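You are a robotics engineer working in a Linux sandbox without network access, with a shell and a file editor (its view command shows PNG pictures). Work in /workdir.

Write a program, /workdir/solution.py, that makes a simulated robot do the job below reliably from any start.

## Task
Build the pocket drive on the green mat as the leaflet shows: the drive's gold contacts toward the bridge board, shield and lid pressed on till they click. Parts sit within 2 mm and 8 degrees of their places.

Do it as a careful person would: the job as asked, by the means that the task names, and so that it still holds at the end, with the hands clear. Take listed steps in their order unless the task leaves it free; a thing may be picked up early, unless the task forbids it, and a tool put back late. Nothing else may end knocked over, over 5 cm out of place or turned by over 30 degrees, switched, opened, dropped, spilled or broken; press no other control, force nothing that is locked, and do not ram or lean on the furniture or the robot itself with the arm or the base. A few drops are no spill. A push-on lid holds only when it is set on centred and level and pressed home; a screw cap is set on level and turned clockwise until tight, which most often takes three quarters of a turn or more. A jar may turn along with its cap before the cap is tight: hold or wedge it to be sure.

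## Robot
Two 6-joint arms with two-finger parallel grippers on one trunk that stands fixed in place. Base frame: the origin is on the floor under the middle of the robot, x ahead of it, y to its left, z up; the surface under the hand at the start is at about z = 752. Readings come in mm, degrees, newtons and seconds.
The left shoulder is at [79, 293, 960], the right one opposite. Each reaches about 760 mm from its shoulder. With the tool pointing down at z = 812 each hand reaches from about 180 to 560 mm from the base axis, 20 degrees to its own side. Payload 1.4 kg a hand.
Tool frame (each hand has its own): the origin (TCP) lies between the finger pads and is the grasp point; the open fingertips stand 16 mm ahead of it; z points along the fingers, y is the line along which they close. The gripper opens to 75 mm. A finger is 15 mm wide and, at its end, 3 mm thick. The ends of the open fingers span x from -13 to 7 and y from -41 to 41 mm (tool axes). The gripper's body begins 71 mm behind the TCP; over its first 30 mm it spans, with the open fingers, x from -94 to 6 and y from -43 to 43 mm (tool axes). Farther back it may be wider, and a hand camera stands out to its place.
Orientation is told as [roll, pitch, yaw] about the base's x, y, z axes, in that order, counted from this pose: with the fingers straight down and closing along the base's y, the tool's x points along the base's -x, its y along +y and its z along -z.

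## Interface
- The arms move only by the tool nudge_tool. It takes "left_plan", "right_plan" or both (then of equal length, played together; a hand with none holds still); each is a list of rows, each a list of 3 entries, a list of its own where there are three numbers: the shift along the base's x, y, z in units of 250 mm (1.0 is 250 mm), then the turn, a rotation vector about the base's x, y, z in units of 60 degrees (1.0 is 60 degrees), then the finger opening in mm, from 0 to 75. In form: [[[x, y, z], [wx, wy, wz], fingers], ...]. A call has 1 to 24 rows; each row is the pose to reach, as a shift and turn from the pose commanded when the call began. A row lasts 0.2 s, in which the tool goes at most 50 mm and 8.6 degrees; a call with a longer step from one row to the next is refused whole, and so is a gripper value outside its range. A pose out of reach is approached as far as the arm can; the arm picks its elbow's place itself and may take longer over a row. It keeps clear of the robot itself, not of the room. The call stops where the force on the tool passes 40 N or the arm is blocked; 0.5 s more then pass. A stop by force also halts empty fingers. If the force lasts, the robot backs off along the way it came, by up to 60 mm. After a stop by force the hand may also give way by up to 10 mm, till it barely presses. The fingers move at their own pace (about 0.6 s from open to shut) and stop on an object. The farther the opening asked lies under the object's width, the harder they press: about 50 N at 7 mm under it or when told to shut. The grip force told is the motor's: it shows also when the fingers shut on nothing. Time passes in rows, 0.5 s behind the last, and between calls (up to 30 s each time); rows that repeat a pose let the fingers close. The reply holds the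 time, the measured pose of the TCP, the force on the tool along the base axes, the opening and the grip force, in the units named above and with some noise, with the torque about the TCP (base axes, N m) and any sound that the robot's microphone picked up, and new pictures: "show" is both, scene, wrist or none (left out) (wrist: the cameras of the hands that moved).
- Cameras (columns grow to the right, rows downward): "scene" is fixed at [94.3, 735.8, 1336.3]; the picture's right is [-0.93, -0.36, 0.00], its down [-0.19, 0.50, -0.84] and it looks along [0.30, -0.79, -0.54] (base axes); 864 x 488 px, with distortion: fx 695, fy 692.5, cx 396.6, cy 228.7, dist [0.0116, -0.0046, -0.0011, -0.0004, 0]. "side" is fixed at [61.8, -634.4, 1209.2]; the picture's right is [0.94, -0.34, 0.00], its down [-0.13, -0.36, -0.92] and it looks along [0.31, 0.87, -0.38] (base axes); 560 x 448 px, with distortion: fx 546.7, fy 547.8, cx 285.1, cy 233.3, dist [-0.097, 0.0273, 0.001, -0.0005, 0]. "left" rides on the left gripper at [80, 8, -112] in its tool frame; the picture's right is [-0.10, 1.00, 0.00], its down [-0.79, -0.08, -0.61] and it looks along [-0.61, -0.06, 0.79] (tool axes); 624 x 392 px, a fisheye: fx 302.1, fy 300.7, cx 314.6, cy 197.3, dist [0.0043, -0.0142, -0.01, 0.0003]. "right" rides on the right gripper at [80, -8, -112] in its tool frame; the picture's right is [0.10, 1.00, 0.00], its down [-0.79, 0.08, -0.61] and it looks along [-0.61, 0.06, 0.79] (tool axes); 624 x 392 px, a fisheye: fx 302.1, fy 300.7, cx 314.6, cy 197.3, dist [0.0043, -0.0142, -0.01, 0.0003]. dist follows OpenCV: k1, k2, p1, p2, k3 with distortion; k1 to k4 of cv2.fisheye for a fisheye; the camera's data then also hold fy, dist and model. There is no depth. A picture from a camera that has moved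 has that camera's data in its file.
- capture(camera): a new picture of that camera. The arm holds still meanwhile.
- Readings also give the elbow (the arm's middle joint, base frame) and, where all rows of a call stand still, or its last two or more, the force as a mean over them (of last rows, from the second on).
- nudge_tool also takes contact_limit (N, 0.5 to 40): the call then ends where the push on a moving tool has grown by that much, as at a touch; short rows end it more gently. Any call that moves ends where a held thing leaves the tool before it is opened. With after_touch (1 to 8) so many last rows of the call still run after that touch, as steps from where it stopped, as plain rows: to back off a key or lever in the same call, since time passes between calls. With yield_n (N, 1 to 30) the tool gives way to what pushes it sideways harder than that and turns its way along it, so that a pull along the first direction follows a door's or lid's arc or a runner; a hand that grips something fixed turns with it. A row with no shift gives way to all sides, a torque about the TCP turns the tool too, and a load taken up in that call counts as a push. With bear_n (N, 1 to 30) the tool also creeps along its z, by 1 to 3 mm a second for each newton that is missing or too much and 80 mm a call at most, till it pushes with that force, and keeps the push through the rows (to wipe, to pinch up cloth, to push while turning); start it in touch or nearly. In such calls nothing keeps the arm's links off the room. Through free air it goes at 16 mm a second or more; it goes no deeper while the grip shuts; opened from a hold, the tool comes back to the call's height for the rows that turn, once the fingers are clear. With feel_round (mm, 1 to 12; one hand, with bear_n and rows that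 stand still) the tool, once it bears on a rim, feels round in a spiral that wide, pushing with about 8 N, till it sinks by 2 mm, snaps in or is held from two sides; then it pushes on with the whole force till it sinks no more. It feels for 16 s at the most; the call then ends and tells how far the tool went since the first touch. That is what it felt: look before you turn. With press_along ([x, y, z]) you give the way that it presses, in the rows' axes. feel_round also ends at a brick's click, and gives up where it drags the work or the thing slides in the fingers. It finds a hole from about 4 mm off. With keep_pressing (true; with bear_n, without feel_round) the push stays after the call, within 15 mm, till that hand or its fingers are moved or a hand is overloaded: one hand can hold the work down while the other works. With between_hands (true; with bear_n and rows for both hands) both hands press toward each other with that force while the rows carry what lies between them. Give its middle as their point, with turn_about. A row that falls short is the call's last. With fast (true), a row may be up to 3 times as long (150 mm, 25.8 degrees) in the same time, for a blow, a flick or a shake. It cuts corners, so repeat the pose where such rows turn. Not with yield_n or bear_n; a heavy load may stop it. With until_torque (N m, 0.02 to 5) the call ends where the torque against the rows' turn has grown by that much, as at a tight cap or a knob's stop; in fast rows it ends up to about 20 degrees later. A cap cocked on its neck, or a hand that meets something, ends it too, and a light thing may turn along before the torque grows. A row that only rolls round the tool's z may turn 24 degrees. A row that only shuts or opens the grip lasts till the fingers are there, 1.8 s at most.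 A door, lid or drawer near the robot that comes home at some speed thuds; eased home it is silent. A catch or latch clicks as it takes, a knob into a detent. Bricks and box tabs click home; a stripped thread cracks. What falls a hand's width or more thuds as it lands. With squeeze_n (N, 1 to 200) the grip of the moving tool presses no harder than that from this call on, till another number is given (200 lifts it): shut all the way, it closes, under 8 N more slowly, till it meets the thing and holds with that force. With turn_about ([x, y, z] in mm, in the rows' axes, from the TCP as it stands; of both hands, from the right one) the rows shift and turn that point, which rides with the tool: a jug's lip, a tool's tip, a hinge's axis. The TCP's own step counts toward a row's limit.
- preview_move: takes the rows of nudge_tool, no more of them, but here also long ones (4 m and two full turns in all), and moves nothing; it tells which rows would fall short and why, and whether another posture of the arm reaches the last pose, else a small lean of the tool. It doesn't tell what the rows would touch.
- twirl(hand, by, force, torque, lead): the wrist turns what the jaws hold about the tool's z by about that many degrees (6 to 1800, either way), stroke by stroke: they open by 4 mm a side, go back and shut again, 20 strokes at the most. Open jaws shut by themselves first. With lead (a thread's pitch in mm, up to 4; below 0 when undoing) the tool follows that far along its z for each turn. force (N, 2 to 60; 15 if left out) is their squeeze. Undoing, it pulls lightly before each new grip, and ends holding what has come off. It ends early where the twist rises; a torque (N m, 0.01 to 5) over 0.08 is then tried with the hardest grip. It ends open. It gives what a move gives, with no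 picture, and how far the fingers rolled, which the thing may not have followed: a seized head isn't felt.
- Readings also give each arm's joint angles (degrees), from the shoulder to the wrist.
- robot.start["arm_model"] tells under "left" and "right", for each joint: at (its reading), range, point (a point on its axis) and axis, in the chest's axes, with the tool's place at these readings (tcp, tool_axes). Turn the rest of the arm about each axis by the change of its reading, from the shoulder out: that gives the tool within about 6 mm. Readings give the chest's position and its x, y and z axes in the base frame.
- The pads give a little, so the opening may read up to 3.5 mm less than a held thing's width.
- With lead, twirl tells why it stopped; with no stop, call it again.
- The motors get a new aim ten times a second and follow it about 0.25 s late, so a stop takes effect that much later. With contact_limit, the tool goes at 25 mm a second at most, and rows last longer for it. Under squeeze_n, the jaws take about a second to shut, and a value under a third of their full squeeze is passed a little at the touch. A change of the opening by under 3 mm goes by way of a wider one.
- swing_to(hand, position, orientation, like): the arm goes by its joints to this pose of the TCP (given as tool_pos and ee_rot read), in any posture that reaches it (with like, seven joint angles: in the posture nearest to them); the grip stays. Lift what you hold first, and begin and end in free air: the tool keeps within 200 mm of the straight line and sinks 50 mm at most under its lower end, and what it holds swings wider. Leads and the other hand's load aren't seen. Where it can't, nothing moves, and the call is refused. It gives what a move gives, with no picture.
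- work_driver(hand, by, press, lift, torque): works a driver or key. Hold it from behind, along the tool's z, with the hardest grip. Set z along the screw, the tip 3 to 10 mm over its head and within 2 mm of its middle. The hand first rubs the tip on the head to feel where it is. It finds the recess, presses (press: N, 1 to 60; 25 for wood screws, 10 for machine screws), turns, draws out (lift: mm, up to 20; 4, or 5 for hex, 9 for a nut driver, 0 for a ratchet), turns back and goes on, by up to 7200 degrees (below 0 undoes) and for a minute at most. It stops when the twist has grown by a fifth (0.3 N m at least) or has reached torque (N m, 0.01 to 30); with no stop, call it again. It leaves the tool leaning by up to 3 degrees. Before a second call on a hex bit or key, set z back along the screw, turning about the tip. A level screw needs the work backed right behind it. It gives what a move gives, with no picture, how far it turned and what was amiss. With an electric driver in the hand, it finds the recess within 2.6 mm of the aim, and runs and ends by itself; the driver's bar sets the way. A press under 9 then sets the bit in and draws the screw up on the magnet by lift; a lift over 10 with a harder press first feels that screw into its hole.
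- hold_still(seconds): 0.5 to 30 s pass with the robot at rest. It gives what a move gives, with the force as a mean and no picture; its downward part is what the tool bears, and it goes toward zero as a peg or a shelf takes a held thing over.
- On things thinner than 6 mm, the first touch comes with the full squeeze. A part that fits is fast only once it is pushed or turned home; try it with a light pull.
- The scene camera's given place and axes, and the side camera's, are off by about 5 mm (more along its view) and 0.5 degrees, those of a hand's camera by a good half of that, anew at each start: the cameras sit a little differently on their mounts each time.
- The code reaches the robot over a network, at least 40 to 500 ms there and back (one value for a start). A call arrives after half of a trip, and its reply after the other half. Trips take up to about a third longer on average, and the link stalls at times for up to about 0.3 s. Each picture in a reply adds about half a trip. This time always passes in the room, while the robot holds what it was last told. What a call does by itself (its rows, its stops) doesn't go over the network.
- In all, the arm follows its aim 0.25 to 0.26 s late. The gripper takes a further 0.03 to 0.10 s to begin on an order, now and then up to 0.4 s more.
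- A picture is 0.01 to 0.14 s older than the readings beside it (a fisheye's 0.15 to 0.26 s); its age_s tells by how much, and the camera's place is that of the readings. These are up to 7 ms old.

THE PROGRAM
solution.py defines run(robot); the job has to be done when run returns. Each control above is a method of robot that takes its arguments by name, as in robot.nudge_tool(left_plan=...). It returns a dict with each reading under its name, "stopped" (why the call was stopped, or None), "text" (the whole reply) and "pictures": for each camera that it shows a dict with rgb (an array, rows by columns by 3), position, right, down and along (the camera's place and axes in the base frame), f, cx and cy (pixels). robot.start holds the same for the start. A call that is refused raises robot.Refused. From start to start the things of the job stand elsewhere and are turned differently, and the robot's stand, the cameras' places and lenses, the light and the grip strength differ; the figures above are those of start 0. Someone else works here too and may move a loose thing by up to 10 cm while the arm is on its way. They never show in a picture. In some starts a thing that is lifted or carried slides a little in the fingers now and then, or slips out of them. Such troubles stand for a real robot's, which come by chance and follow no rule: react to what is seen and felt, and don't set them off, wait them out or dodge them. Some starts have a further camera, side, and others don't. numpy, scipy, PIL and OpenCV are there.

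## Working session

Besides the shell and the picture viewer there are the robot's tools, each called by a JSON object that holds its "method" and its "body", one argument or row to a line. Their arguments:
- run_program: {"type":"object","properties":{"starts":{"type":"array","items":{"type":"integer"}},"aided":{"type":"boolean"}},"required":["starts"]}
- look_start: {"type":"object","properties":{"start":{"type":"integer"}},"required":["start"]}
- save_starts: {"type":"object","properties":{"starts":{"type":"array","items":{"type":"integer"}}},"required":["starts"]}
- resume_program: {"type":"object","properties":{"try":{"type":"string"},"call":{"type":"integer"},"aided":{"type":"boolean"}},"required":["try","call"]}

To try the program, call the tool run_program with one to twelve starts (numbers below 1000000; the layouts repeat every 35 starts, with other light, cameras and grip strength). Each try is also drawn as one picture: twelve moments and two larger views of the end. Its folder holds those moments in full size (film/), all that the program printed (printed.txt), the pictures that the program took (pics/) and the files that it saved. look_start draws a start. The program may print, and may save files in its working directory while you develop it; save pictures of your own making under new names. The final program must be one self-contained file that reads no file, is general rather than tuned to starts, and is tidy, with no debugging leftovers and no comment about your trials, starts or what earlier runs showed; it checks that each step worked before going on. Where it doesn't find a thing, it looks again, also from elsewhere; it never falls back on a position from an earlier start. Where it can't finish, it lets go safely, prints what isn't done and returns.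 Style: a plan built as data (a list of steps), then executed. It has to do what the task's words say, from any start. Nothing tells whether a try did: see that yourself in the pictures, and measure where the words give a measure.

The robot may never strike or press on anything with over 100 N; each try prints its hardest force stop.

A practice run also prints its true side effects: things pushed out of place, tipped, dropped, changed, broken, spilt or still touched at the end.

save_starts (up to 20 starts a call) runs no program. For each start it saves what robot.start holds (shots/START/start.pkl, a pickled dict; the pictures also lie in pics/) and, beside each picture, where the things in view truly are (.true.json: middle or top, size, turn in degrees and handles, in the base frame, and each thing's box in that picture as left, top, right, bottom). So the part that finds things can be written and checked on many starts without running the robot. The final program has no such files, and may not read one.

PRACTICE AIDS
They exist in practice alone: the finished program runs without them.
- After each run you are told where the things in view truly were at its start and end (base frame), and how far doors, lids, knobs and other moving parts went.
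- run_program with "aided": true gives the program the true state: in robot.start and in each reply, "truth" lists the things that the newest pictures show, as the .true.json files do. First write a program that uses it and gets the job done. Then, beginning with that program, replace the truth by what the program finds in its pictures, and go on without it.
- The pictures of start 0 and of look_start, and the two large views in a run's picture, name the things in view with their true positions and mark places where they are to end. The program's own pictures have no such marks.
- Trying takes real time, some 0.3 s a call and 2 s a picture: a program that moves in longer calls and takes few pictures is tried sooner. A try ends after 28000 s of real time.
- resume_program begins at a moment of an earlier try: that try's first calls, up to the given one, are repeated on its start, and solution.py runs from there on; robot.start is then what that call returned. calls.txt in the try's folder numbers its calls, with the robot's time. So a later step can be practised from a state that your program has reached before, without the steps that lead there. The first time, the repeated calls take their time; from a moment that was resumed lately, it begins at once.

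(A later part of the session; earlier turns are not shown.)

```bash
cd /workdir && sed -n 1,310p src/g_job.py
```

```text
# ---------------------------------------------------------------- handling

SQUEEZE = 30.0
CLEAR = 17.0
HOVER = 22.0
HIGH = 110.0
FIRM_PRESS, PRESS_LIMIT = 12.0, 32.0
SAG_ON_GRIP = 0.7
PRESS_SPOTS = {SHIELD: (0.0, 0.0), LID: (0.0, 28.0, -28.0)}
# How far a fitted part may seem to be from its seat: sideways, upward at its highest corner, and in yaw.
TOLERANCES = {BOARD: (1.7, 2.6, 5.0), BUMPER: (1.7, 1.9, 7.0), DRIVE: (2.0, 3.5, 3.0)}


def height_at(off, x):
    """How high a part that is so far off its seat stands at x along it."""
    return off[2] - x * math.radians(off[4])


class Aim:
    """Where to land a part next, given the landings that missed its seat."""

    def __init__(self, sigmas):
        self.grid = np.mgrid[-2:2.01:0.1, -2:2.01:0.1].transpose(1, 2, 0)
        self.belief = np.exp(-np.square(self.grid / sigmas).sum(-1) / 2)

    def missed(self, offset):
        self.belief *= 1 - 0.85 * (np.abs(self.grid - offset).max(-1) < 0.6)

    def target(self, seat):
        chance = cv2.GaussianBlur(self.belief, (0, 0), 5)
        return seat @ flat(*self.grid[np.unravel_index(chance.argmax(), chance.shape)], 0)


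class Builder:
    def __init__(self, robot):
        self.robot, self.world = robot, World(robot)
        self.planner = Planner(self.world)
        self.parked, self.started, self.case_placed, self.last_sight = set(), False, False, None

    # -------- moving and looking

    def park(self, arm):
        if arm in self.parked:
            return
        if arm.hand[2, 3] < TABLE + HIGH:
            arm.rise(12.0)
        goal = flat(300, 380 * arm.side, TABLE + 197)
        inward = arm.base[:2] - arm.aim[:2, 3]
        inward *= max(0.0, 1 - 400 / norm(inward))
        lifted = moved(arm.aim, (*inward, max(0.0, TABLE + HIGH - arm.aim[2, 3])))
        arm.must_play(arm.line(arm.aim, lifted) + arm.arc(lifted, goal))
        self.parked.add(arm)

    def visit(self, arm, hand, opening=None, clearance=0.0):
        """Brings a hand to a true pose, with the other one out of the way, and looks from there."""
        self.park(self.world.arms[arm.side > 0])
        if arm in self.parked:
            clearance = max(clearance, 60.0)
        self.parked.discard(arm)
        self.world.active = arm
        arm.travel(hand, opening, clearance)
        return self.world.see(arm)

    def look_at(self, point, distance=190.0, arms=None, unlike=()):
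        """A picture of a point, from another side than these yaws if that can be; None if no camera gets there."""
        options = []
        for arm in arms or self.world.arms:
            margin = 50.0 * (self.world.close_looks[arm] < 2)
            options.append((*self.planner.viewpoint(arm, np.array(point), distance + margin, unlike), arm))
        cost, hand, arm = min(options, key=lambda option: option[0])
        if not np.isfinite(cost):
            return None
        try:
            return self.visit(arm, hand, 75.0, 25.0 * (self.world.close_looks[arm] < 2))
        except OutOfReach:
            return None

    def look_round(self, point, count, distance=170.0, unlike=()):
        """Pictures of a point from so many sides, by an arm whose errors are known."""
        unlike = list(unlike)
        for _ in range(count):
            arms = [arm for arm in self.world.arms if self.world.close_looks[arm] >= 4]
            sight = self.look_at(point, distance, arms, unlike) or self.look_at(point, distance, unlike=unlike)
            if sight is not None:
                unlike.append(yaw_of(sight.arm.hand))
                yield sight

    def take_in(self, sight, wanted=None):
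        """Checks all that should show well in a picture, and notes what else it seems to show."""
        world = self.world
        for thing in sorted(world.loose, key=lambda t: (not t.measured, not t.kind.big, -t.score)):
            if thing.upset or not (thing.kind.big or world.close_looks[sight.arm]):
                continue
            near = norm(thing.middle - sight.camera[:3, 3]) < (320 if thing.kind.big else 250)
            if thing is not wanted and not (near and world.in_view(sight, thing) > 0.9):
                continue
            if thing.measured:
                if thing.kind.big and not world.spot(sight, thing):
                    if self.case_placed:
                        world.lose(thing)
                    else:
                        thing.measured, thing.score = False, 1.0
            elif world.missing(thing.kind) and not world.taken(thing.middle, thing.kind):
                if not world.hunt(sight, thing, 50.0 + 90.0 * (thing is wanted)):
                    thing.score -= 0.5 + 1.0 * (thing is wanted)
        known = world.known()
        world.loose = [t for t in world.loose if t in known or (
            t.score > 0.3 and world.missing(t.kind) and not any(other.covers(t.middle, 4) for other in known))]
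        world.glance(sight.view, sight.camera, sight.gain)
        lead = next((t for kind in (DRIVE, BOARD) for t in world.known(kind) if t.place[2, 3] > ON_REST - 3), None)
        if lead is not None and not self.case_placed:
            frame = lead.place @ inv(ON_TRAY[lead.kind])
            for kind in (kind for kind in ON_TRAY if world.missing(kind) and not world.fixtures):
                world.add(kind, frame @ ON_TRAY[kind], 1.95)
            world.fixtures = [(frame @ TRAY[0], TRAY[1])]

    def sweep_points(self):
        low, high = self.world.mat_bounds()
        shares = [(0.3, 0.8), (0.72, 0.8), (0.72, 0.5), (0.3, 0.5), (0.3, 0.2), (0.72, 0.2)]
        return [(*(low + share * (high - low)), TABLE) for share in np.array(shares)]

    def find(self, kind):
        """Looks, first where something like it was seen and then all over the mat, till all of a kind are known."""
        world = self.world
        sweep, looks = [(point, distance) for distance in (270.0, 210.0) for point in self.sweep_points()], []

        def sides_tried(thing):
            return [yaw for place, yaw in looks if apart(place, thing.place)[0] < 25]

        for _ in range(30):
            hints = [t for t in world.loose if t.kind is kind and t not in world.known() and len(sides_tried(t)) < 3]
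            if not world.missing(kind) or not (hints or sweep):
                break
            hint = max(hints, key=lambda t: t.score - 0.3 * len(sides_tried(t)), default=None)
            if hint is not None:
                sight = self.look_at(hint.place[:3, 3], unlike=sides_tried(hint))
                looks.append((hint.place, yaw_of(sight.arm.hand) if sight else 0.0))
            else:
                sight = self.look_at(*sweep.pop(0), unlike=[yaw_of(arm.hand) for arm in world.arms])
            if sight is not None:
                self.take_in(sight, hint)
                self.calibrate(sight.arm)
        for _ in range(world.missing(kind)):
            world.lose(world.add(kind, flat(*self.sweep_points()[3]), 0.0))

    def calibrate(self, arm):
        """Looks at large parts from several sides till the arm's errors are known."""
        world = self.world
        for attempt in range(8):
            if world.close_looks[arm] >= 4:
                return
            large = sorted((t for t in world.loose if t.kind.big and not t.upset),
                           key=lambda t: norm(t.middle - arm.base) - 100 * t.score)
            if large:
                thing = large[attempt // 2 % len(large)]
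                sight = self.look_at(thing.place[:3, 3], arms=[arm], unlike=[yaw_of(arm.hand)] * bool(attempt))
            else:
                thing, sight = None, self.look_at(self.sweep_points()[attempt % 6], 270.0, arms=[arm])
            if sight is not None:
                self.take_in(sight, thing)
        if world.close_looks[arm] < 2:
            raise Trouble(f"the {arm.name} arm could not take its bearings")

    def examine(self, thing):
        """Finds an upset part, and works out from several sides how it lies."""
        world, last = self.world, thing.middle
        thing.measured = False
        nearest = sorted(self.sweep_points(), key=lambda point: norm(point - last))
        for point, distance in [(last, 190.0), (last, 230.0)] + [(point, 250.0) for point in nearest * 2]:
            sight = self.look_at(point, distance, unlike=[yaw_of(arm.hand) for arm in world.arms] * (distance > 200))
            if sight is None:
                continue
            world.steady(sight)
            guesses = world.search(sight, thing)
            if guesses and apart(guesses[0].place, sight.camera)[0] > 215 and not thing.kind.big:
                sight = self.look_at(guesses[0].place[:3, 3], 170.0) or sight
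                world.steady(sight)
                guesses = world.search(sight, thing)
            if not guesses:
                continue
            for other in itertools.chain([sight], self.look_round(guesses[0].place[:3, 3], 2, 160.0 + 30 * thing.kind.big,
                                                                  [yaw_of(sight.arm.hand)])):
                if other is not sight:
                    world.steady(other)
                for guess in guesses:
                    guess.add(other.view, other.gain, inv(other.camera), 0.25)
            best = min(guesses, key=lambda guess: np.mean(guess.misfits))
            trace("examined", [(g.kind.up, np.array(g.misfits)) for g in guesses], to_state(best.place))
            trace_truth(thing.kind.name.split()[-1])
            if sum(misfit < 1 for misfit in best.misfits) >= 2:
                return world.adopt(thing, best)
        raise NotFound(f"the {thing.kind.name} was not found")

    # -------- taking up and putting down

    def pick(self, move):
        """Takes a part up. Tells False, with nothing in the hand, if it is not where the move was planned for."""
        world, arm, thing = self.world, move.arm, move.thing
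        trace("move", arm.name, thing.kind.name, to_six(move.pick), to_six(move.goal), move.cost, move.seat is not None)
        if world.close_looks[arm] < 4:
            self.calibrate(arm)
            return False
        planned = thing.place
        sight = self.visit(arm, planned @ move.pick @ flat(0, 0, HOVER), 75.0, 10.0 * thing.upset)
        world.steady(sight, thing)
        if thing.upset:
            world.measure(sight, thing, 0.3)
        elif not world.spot(sight, thing, 0.3):
            world.lose(thing)
            raise Trouble(f"the {thing.kind.name} is not where it was")
        distance, angle = apart(planned, thing.place)
        trace("pick", thing.kind.name, to_six(thing.place), "moved", distance, angle, "doubt", world.height_doubt(arm))
        trace_truth(thing.kind.name.split()[-1])
        if distance > 8 or angle > 10:
            return False
        arm.set_fingers(move.opening)
        self.grasp(move, thing.place, move.pick)
        return True

    def grasp(self, move, place, grip):
        """Comes down round a part with the fingers open, grips it and lifts it a little."""
        world, arm, thing = self.world, move.arm, move.thing
        thing.move = move
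        try:
            arm.settle(moved(place @ grip, (0, 0, SAG_ON_GRIP)), thing.kind.half[2] + 4.0)
            arm.set_fingers(0.0, squeeze_n=SQUEEZE)
            off = to_six(inv(grip) @ inv(place) @ arm.hand)
            trace("gripped", off, arm.width, move.width)
            if arm.width < EMPTY or abs(arm.width + PAD_GIVE - move.width) > (6.0 if thing.upset else 1.5):
                raise Trouble(f"the fingers did not close on the {thing.kind.name} as they should")
        except Trouble:
            thing.failed_holds.append(move.hold)
            world.lose(thing)
            raise
        thing.failed_holds = []
        world.take(arm, thing, inv(grip @ from_six(off * (1, 0, 1, 0, 1, 0))))
        arm.rise(14.0, look=True)
        self.check_held(world.see(arm))

    def check_held(self, sight):
        thing = sight.arm.held
        in_hand = self.world.measure_held(sight)
        if in_hand is not None:
            thing.in_hand = in_hand
        elif not thing.upset:
            thing.upset = True
            raise Trouble(f"the {thing.kind.name} does not sit in the fingers as it should")

    def let_go(self, arm, gap):
        arm.ease_open(min(75.0, arm.width + gap))
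        self.world.release(arm)
        arm.rise(18.0)

    def set_down(self, move):
        arm, thing = move.arm, move.thing
        hand = move.goal @ move.grip
        self.check_held(self.visit(arm, moved(hand, (0, 0, HOVER)), clearance=10.0 * thing.upset))
        points = np.vstack([carry(thing.in_hand, thing.kind.shape.points), finger_points(2.0)])
        arm.drop_to(moved(hand, (0, 0, TABLE - carry(hand, points)[:, 2].min() - 2.0)), 16.0, look=False)
        for _ in range(3):
            if arm.pressing() < 1.0:
                arm.shift(2.0)
        self.let_go(arm, 9.5)

    # -------- fitting

    def locate_case(self, sight):
        world = self.world
        world.disturb(world.case, 0.3)
        if not world.spot(sight, world.case, 0.12):
            world.lose(world.case)
            raise Trouble("the case is not where it was")

    def observe(self, arm, where):
        """Looks how far the held part is from a pose in the case. The lid hides the case, so the readings have to do."""
        sight, thing = self.world.see(arm), arm.held
        self.last_sight = sight
        if thing.kind.big:
            self.check_held(sight)
        if thing.kind is not LID:
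            self.locate_case(sight)
        trace_truth(thing.kind.name.split()[-1], "lower", "bridge")
        return to_six(inv(where) @ inv(self.world.case.place) @ thing.place)

    def hand_for(self, arm, where):
        return self.world.case.place @ where @ inv(arm.held.in_hand)

    def lower(self, arm, where, height, touching=False):
        """Brings the held part down to this height over a pose in the case, where it may be `touching` something."""
        goal = moved(where, (0, 0, height))
        arm.drop_to(self.hand_for(arm, goal), max(8.0, CLEAR - goal[2, 3]))
        arm.learn_lag(touching)

    def touch_down(self, move):
        """Rests a small part on the case's floor to learn how high it sits in the fingers, and regrips it if need be."""
        arm, thing, spot = move.arm, move.thing, pose(TOUCH_SPOT, move.seat[:3, :3])
        for _ in range(3):
            self.lower(arm, spot, -3.5, touching=True)
            for _ in range(3):
                if arm.pressing() < 2.2:
                    arm.shift(2.0, look=True)
            off = self.observe(arm, spot)
            thing.in_hand = thing.gripped = thing.in_hand @ flat(0, 0, -off[2])
            wrong = (inv(thing.in_hand) - move.grip)[2, 3]
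            trace("touch", off, "pressing", arm.pressing(), "grip off by", wrong)
            self.check_held(self.last_sight)
            if -2.3 < wrong < 2.0:
                return
```

```bash
cd /workdir && sed -n 311,600p src/g_job.py
```

```text
            self.regrip(move)
        raise Trouble(f"the {thing.kind.name} cannot be held at the right height")

    def regrip(self, move):
        """Lets go of the part where it stands on the case's floor, and grips it anew."""
        place = flat(*move.thing.place[:2, 3], TABLE + FLOOR, yaw_of(move.thing.place))
        move.arm.ease_open(move.width + PICK_GAPS[1])
        self.grasp(move, place, move.grip)

    def follow(self, move, poses):
        """Takes the held part through these poses in the case, and tells how far from its seat it is then."""
        move.arm.must_play([move.arm.command_for(self.hand_for(move.arm, where)) for where in poses], look=True)
        return self.observe(move.arm, move.seat)

    def land(self, move, target):
        """Sets a small part on its seat, or on what is in the way, and tells how far from the seat it came to rest."""
        arm, kind = move.arm, move.thing.kind
        self.lower(arm, target, max(-OVERSHOOT, ENTRY[kind] - 4.5), touching=True)
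        off = self.observe(arm, move.seat)
        trace("landed", kind.name, off, "pressing", arm.pressing())
        for _ in range(4):
            if kind is BOARD and 0.7 < off[2] < ENTRY[kind] - 0.7 and arm.pressing() < 4.0:
                arm.shift(off[2] + 1.5, look=True)
                off = self.observe(arm, move.seat)
                trace("deeper", off, "pressing", arm.pressing())
        return off

    def land_drive(self, move, target):
        """Lowers one end of the drive between its bumpers, slides it against them and lays the other end down."""
        arm = move.arm
        edge = DRIVE.half[0] * (1 if to_six(move.grip @ move.thing.in_hand)[4] > -2.0 else -1)
        hover = end_first(target, edge, DRIVE_HOVER)
        for attempt in range(6):
            self.lower(arm, hover, 0.0)
            off = self.observe(arm, hover)
            trace("drive hover", edge, off)
            if (np.abs(off[:2]) < np.multiply((1.2, 0.4), 1 + attempt / 5)).all():
                break
        arm.shift(DRIVE_HOVER[1] + off[2] - DRIVE_HOOKED[1], look=True)
        off = self.observe(arm, move.seat)
        trace("hooked", off, height_at(off, edge), "pressing", arm.pressing())
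        if height_at(off, edge) < ENTRY[DRIVE] - 1.5:
            off = self.follow(move, [end_first(target, edge, step) for step in DRIVE_WAY_IN])
            trace("slid in", off, height_at(off, edge), height_at(off, -edge), "pressing", arm.pressing())
            if height_at(off, -edge) < ENTRY[DRIVE] - 1.0:
                off = self.follow(move, [end_first(target, edge, step) for step in DRIVE_WAY_DOWN])
                trace("laid", off, "pressing", arm.pressing())
        return np.r_[0.0, off[1], max(height_at(off, edge), height_at(off, -edge)) - 2.0]

    def land_lid(self, move, target):
        """Hooks the lid over the board end and lays it down. Drawn against the posts, it squares the case up to itself."""
        arm, edge = move.arm, LID_EDGE
        hooked = end_first(target, edge, LID_HOOKED)
        self.lower(arm, lid_aside(move.seat, move.grip), 0.0)
        self.check_held(sight := self.world.see(arm))
        self.locate_case(sight)
        self.lower(arm, hooked, 7.0)
        trace("lid hover", self.observe(arm, hooked))
        self.lower(arm, hooked, 0.0, touching=True)
        first = off = self.observe(arm, move.seat)
        trace("hooked", off, height_at(off, edge), "pressing", arm.pressing())
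        if height_at(off, edge) < LID_HOOKED[1] + 1.8:
            off = self.follow(move, [end_first(target, edge, step) for step in LID_WAY])
            trace("laid", off, "pressing", arm.pressing())
        self.world.disturb(self.world.case, 3.0)
        return np.r_[0.0, first[1], off[2] + 0.5 * abs(off[4]) - 0.5]

    def insert(self, move):
        world, arm, thing, seat, kind = self.world, move.arm, move.thing, move.seat, move.thing.kind
        first = moved(seat, (0, 0, ENTRY[kind] + 6.0)) if kind.big else pose(np.add(TOUCH_SPOT, (0, 0, 16.0)), seat[:3, :3])
        sight = self.visit(arm, self.hand_for(arm, lid_aside(move.seat, move.grip) if kind is LID else first))
        self.check_held(sight)
        self.locate_case(sight)
        aim, arm.snapped = Aim((0.01 if kind.big else 0.5, 0.5)), False
        land = {LID: self.land_lid, DRIVE: self.land_drive}.get(kind, self.land)
        for attempt in range(5 if kind.big else 9):
            if attempt % 3 == 0 and not kind.big:
                self.touch_down(move)
                self.lower(arm, seat, ENTRY[kind] + 4.0)
                trace("hover", self.observe(arm, seat))
            off = land(move, aim.target(seat))
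            if arm.snapped or (off[2] < 1.0 and np.abs(off[:2]).max() < 1.8):
                self.let_go(arm, RELEASE_GAP)
                world.fit_in(thing, seat)
                thing.checked, thing.pressed, thing.clicked = False, False, arm.snapped
                return
            aim.missed(off[:2])
        raise Trouble(f"the {kind.name} does not go into its place")

    def free_seats(self, kind):
        seats = SEATS[kind]
        if kind is SHIELD and self.world.inside(BOARD):
            seats = [self.world.inside(BOARD)[0].seat @ inv(SEATS[BOARD][0]) @ seat for seat in seats]
        return [seat for seat in seats if all(apart(seat, t.seat)[0] > 5 for t in self.world.inside(kind))]

    # -------- the steps of the plan

    def survey(self):
        world, pictures = self.world, self.robot.start["pictures"]
        if not self.started:
            self.started = True
            views = [View(pictures[name]) for name in ("scene", "side") if name in pictures]
            views = [(view, view.told, mat_gain(view.rgb)) for view in views]
            views += [(sight.view, sight.camera, sight.gain) for sight in map(world.see, world.arms)]
            views = [(view, camera, gain) for view, camera, gain in views if gain is not None]
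            for view in views:
                world.map_mat(*view, 1.0)
            for view in views:
                world.glance(*view)
        for kind in [*COUNTS] * 2:
            self.find(kind)
        for t in world.loose:
            trace("found", t.kind.name, t.measured, t.upset, world.state[t.slot])

    def gather(self):
        """Brings all upset parts to stand upright on the mat; those that may lie on others come first."""
        order = [CASE, LID, DRIVE, SHIELD, BUMPER, BOARD]
        for _ in range(12):
            upset = sorted((t for t in self.world.loose if t.upset), key=lambda t: order.index(t.kind.sort))
            if not upset:
                return
            self.examine(upset[0])
            if upset[0].upset:
                move = self.planner.toward_upright(upset[0])
                if self.pick(move):
                    self.set_down(move)
        raise Trouble(f"the {upset[0].kind.name} cannot be stood upright")

    def place_case(self):
        for _ in range(8):
            todo = [(kind, [seat]) for kind in SEATS if kind is not SHIELD for seat in self.free_seats(kind)]
            todo += [(SHIELD, SEATS[SHIELD])] * (not self.world.inside(SHIELD))
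            move = self.planner.toward_site(todo, content=self.case_placed)
            if move is None:
                self.case_placed = True
                return
            if self.pick(move):
                self.set_down(move)
                self.case_placed = move.final
                for sight in self.look_round(move.goal[:3, 3], 1, 190.0):
                    self.locate_case(sight)
        raise Trouble("the case could not be brought within reach")

    def fit(self, kind, count=1):
        for _ in range(10):
            if len(self.world.inside(kind)) >= count:
                return
            if any(t.upset for t in self.world.loose) or self.world.missing(kind):
                raise Trouble("a part is not where it was")
            move = self.planner.toward_seat(self.world.known(kind), self.free_seats(kind))
            if self.pick(move):
                (self.set_down if move.seat is None else self.insert)(move)
        raise Trouble(f"the {kind.name} could not be brought to the case")

    def check(self, *kinds):
        """Looks from several sides whether these parts sit in their seats, as far as nothing covers them."""
        world = self.world
        things = [t for t in world.fitted if t.kind in kinds and not t.checked and not world.inside(LID)
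                  and not (t.kind is BUMPER and world.inside(DRIVE))]
        if not things:
            return
        seats = [min(SEATS[t.kind], key=lambda seat: apart(seat, t.seat)[0]) for t in things]
        guesses = {t: Guess(t.kind, t.shape, seat, 1.5, 0.15) for t, seat in zip(things, seats)}
        for count, sight in enumerate(self.look_round(world.case.middle, 4), 1):
            self.locate_case(sight)
            for thing, guess in guesses.items():
                guess.add(world.without_neighbours(sight, thing), sight.gain, inv(sight.camera) @ world.case.place, 0.22)
                off = guess.offset
                sizes = np.abs(off[:2]).max(), off[2] + np.radians(np.abs(off[3:5])) @ thing.kind.half[1::-1], abs(off[5])
                thing.checked = sum(m < 1 for m in guess.misfits) >= 2 and np.less(sizes, TOLERANCES[thing.kind]).all()
                trace("checked", thing.kind.name, off, sizes[1], thing.checked)
            if all(thing.checked for thing in things):
                break
        trace_truth("bumper", "bridge", "drive", "shield")
        for thing, guess in guesses.items():
            if thing.checked:
                world.fit_in(thing, guess.start @ from_six(guess.offset * (1, 1, 0, 0, 0, 1)))
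            else:
                world.lose(thing)
        if not all(thing.checked for thing in things):
            raise Trouble(f"a {next(t for t in things if not t.checked).kind.name} sits askew")

    def press(self, kind):
        """Presses on a fitted part with the shut fingers till it clicks, or firmly if it clicked as it was set on."""
        world = self.world
        thing = world.inside(kind)[0]
        arm, yaw = thing.move.arm, yaw_of(thing.move.grip)
        for along in PRESS_SPOTS[kind]:
            if thing.clicked and thing.pressed:
                break
            top = thing.place @ flat(along, 0, kind.half[2], yaw)
            sight = self.visit(arm, moved(top, (0, 0, 12.0)), 75.0)
            world.measure(sight, world.case, 0.12)
            top = thing.place @ flat(along, 0, kind.half[2], yaw)
            arm.snapped, limit = False, FIRM_PRESS if thing.clicked else PRESS_LIMIT
            arm.set_fingers(1.0)
            arm.drop_to(moved(top, (0, 0, -4.0)), 14.0, look=False)
            while not arm.snapped and arm.force[2] < limit and arm.pressing() < 20.0 and arm.hand[2, 3] > top[2, 3] - 6:
                arm.shift(2.5)
            arm.rise(max(0.0, arm.pressing()) + 16.0, look=True)
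            thing.clicked, thing.pressed = thing.clicked or arm.snapped, True
            trace_truth(kind.name.split()[-1], "lower", "bridge")
        if not thing.clicked:
            world.lose(thing)
            raise Trouble(f"the {kind.name} did not click")
        if kind is SHIELD and not world.inside(BOARD)[0].riders:
            world.fasten(thing, world.inside(BOARD)[0])
            world.inside(BOARD)[0].checked = False

    def clear_hands(self):
        for arm in self.world.arms:
            self.park(arm)

    # -------- when something went wrong

    def recover(self):
        """Frees the hands and lifts them clear. What they still hold is set down on the mat."""
        world = self.world
        for thing in world.fitted:
            thing.checked = False
        for arm in (arm for arm in world.arms if arm not in self.parked):
            if arm.held is not None and arm.opening == 0:
                arm.play([arm.aim] * 5)
            if arm.held is not None and (arm.opening > 0 or arm.width < EMPTY):
                world.lose(arm.held)
            if arm.held is None and arm.opening < 70:
                arm.ease_open(min(75.0, max(arm.opening, arm.width + PICK_GAPS[1])))
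            elif arm.held is not None:
                arm.held.upset, arm.held_width = True, arm.width
            arm.play(arm.way_up(arm.aim[2, 3] + max(0.0, TABLE + 40 - arm.hand[2, 3]))[1] or [arm.aim])
            if arm.held is not None:
                self.set_down(self.planner.rest_for(arm))

    def give_up(self):
        """Lets go of all, low over the mat if that can still be done, and takes the hands away."""
        for attempt in range(3):
            try:
                if attempt == 2:
                    for arm in self.world.arms:
                        arm.ease_open(75.0)
                        arm.held = None
                else:
                    self.recover()
                return self.clear_hands()
            except (Trouble, self.robot.Refused):
                continue


# ---------------------------------------------------------------- the plan

PATIENCE = 18

PLAN = [("find the parts", Builder.survey),
        ("stand up parts that fell or sit askew", Builder.gather),
        ("bring the case within reach", Builder.place_case),
        ("bridge board onto its pins", Builder.fit, BOARD),
        ("check the bridge board", Builder.check, BOARD),
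        ("shield over the chip", Builder.fit, SHIELD),
        ("press the shield till it clicks", Builder.press, SHIELD),
        *[(f"bumper {count} into its pocket", Builder.fit, BUMPER, count) for count in (1, 2, 3, 4)],
        ("check the bumpers", Builder.check, BOARD, BUMPER),
        ("drive between the bumpers, contacts toward the board", Builder.fit, DRIVE),
        ("check the drive", Builder.check, DRIVE),
        ("lid on", Builder.fit, LID),
        ("press the lid till it clicks", Builder.press, LID),
        ("hands clear", Builder.clear_hands)]


def run(robot):
    """Works through the plan. After a trouble it starts at the top again; each step skips what is done already."""
    builder, number, patience = Builder(robot), 0, PATIENCE
    while patience > 0:
        try:
            if patience < PATIENCE:
                builder.recover()
            for number, (name, action, *arguments) in enumerate(PLAN):
                trace("=====", name)
                action(builder, *arguments)
            print("The pocket drive is built.")
            return
        except (Trouble, robot.Refused) as trouble:
            trace("TROUBLE", trouble)
            print(f"{PLAN[number][0]}: {trouble}"[:120])
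            patience -= getattr(trouble, "weight", 1)
    builder.give_up()
    print("Not done: " + "; ".join(name for name, *_ in PLAN[number:-1]))
```

```bash
cd /workdir && cat dev/tr.sh dev/show.py dev/ed.py && sed -n 1,60p dev/t31.py && cat dev/sum.py
```

```text
#!/bin/sh
# tr.sh RUN FROM TO : trace lines of these calls, shortened
awk -v a=${2:-0} -v b=${3:-9999} '$1>=a && $1<=b' /workdir/runs/$1/trace.txt | sed -E 's/ +/ /g; s/\[ /[/g; s/ \]/]/g; s/ q \[[^]]*\]//; s/(lower case half|blue corner |green bridge |brass chip |small bare |ribbed case )/ /' | grep -v -E "${V:-^$}" | cut -c1-${W:-170}
from lib import *
def fits(run):
    out=[]
    with open(f'/workdir/runs/{run}/fits.pkl','rb') as f:
        while True:
            try: out.append(pickle.load(f))
            except EOFError: return out
def picture(run,call):
    fs=sorted(f for f in glob.glob(f'/workdir/runs/{run}/pics/*.png') if not os.path.basename(f).startswith('000'))
    fs.sort(key=lambda f:int(os.path.basename(f).split('_')[0]))
    calls=sorted({f['call'] for f in fits(run)}|{int(l.split()[0]) for l in open(f'/workdir/runs/{run}/trace.txt') if ' PIC' in l})
    if not os.environ.get('BACK'): calls=sorted({int(l.split()[0]) for l in open(f'/workdir/runs/{run}/trace.txt') if ' PIC' in l}); return loadpic(fs[calls.index(call)])
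    return loadpic(fs[calls.index(call)-len(calls)])
def shape_of(f): return Shape([Block(*b) for b in f['blocks']])
if __name__=='__main__':
    run=sys.argv[1]; F=fits(run); ims=[]; s=int(os.environ.get('S',3)); box=eval(os.environ.get('BOX','(170,20,460,250)')); cols=int(os.environ.get('C',2))
    for a in sys.argv[2:]:
        plain=a.endswith('p'); c=int(a.rstrip('p')); fs=[f for f in F if f['call']==c]
        v=picture(run,c)
        items=[(shape_of(f),f['T']) for f in fs if f['T'] is not None]
        im=overlay(v,items or [(BUMPER.shape,flat(0,0,100))],s,box=box,plain=plain or not items); cv2.putText(im,a,(5,22),0,.8,(0,255,255),2); ims.append(im)
    cv2.imwrite('/workdir/view/s1.png',vcat([hcat(ims[i:i+cols]) for i in range(0,len(ims),cols)]))
def sub(path, old, new, count=1):
    path='/workdir/src/'+path
    s=open(path).read()
    assert s.count(old)>=1, (path, old)
    assert count!=1 or s.count(old)==1, (path, old, s.count(old))
    open(path,'w').write(s.replace(old,new))
def span(path, start, end, new):
    path='/workdir/src/'+path
    s=open(path).read()
    assert s.count(start)==1, (path,start,s.count(start))
    a=s.index(start); b=s.index(end,a+1) if end else len(s)
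    open(path,'w').write(s[:a]+new+s[b:])
from show import *
def calls(run):
    out={}
    with open(f'/workdir/runs/{run}/calls.pkl','rb') as f:
        while True:
            try: c=pickle.load(f); out[c['call']]=c
            except EOFError: return out
def masked_view(run,f,held=True):
    v=picture(run,f['call'])
    m=Shape(finger_blocks(f['width'],body=True)).cover(v,f['tips'],2); m[275:]=True
    if held and f['held']:
        k=next(k for k in COUNTS if k.name==f['held']); m|=k.shape.cover(v,f['tips']@f['in_hand'],3)
    return v.masked(m)
FITTINGS=Shape(CASE.shape.blocks[2:]); INSIDE=Shape([decal('floor',rect(-50,50,-27,27),FLOOR)])
def evidence(view,T):
    view=view.masked(~INSIDE.cover(view,T))
    fs=[refine(view,FITTINGS,T@flat(0,0,0,a),spread(.7,.7,.7,.3,.3,.5),reach=1,steps=3) for a in (0,180)]
    return fs
if __name__=='__main__':
  for run in ('013_start0','013_start2','013_start31','014_start0','014_start2','014_start31'):
    C=calls(run); n=0
    for f in fits(run):
        if f['tag'] in('measure case','hunt case') and f['T'] is not None and len(f['blocks'])==len(CASE.shape.blocks) and f['misfit']<0.5 and not(run.startswith('013') and f['call']>18):
            tr=[t for t in C[f['call']]['reply'].get('truth',[]) if t['name']=='lower case half']
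            if not tr: continue
            ok=abs(wrap(yaw_of(f['camera']@f['T'])-tr[0]['yaw']))<90
            t=time.time(); fs=evidence(masked_view(run,f),f['T'])
            if not ok: fs=fs[::-1]
            print(run,f['call'],'ok' if ok else 'FLIP',int(norm(f['T'][:3,3])),[x and (round(x.misfit,2),int(x.explained/1000),round(x.seen,2)) for x in fs],round(time.time()-t,2))
"""sum.py RUN... : short account of runs: troubles, landings of big parts, and the last truth in the case frame"""
import sys,re,glob,os
from t31 import *
for run in sys.argv[1:]:
  for d in sorted(glob.glob(f'/workdir/runs/{run}*')):
    run=os.path.basename(d); print('==',run)
    for l in open(d+'/trace.txt'):
        if re.search(os.environ.get('P','TROUBLE|drive hover|hooked|slid in|laid|checked drive'),l): print('  ',re.sub(r' +',' ',l.strip()).replace('[ ','[')[:int(os.environ.get('W',130))])
    last={}
    for n,c in calls(run).items():
        tr=c['reply'].get('truth') or []
        if any(t['name']=='lower case half' for t in tr): last=tr
    if last and not os.environ.get('Q'):
        case=next(t for t in last if t['name']=='lower case half'); out=[]
        for t in last:
            if t is not case and math.dist(t['centre'][:2],case['centre'][:2])<62:
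                q=carry(inv(flat(*case['centre'],case['yaw'])),t['centre']); out.append(f"{t['name'].split()[-1][:3]} {q[0]:.0f},{q[1]:.0f},{t['centre'][2]-752:.0f} y{wrap(t['yaw']-case['yaw']):.0f} t{t['tilt']}")
        print('   end:',' | '.join(out))
```

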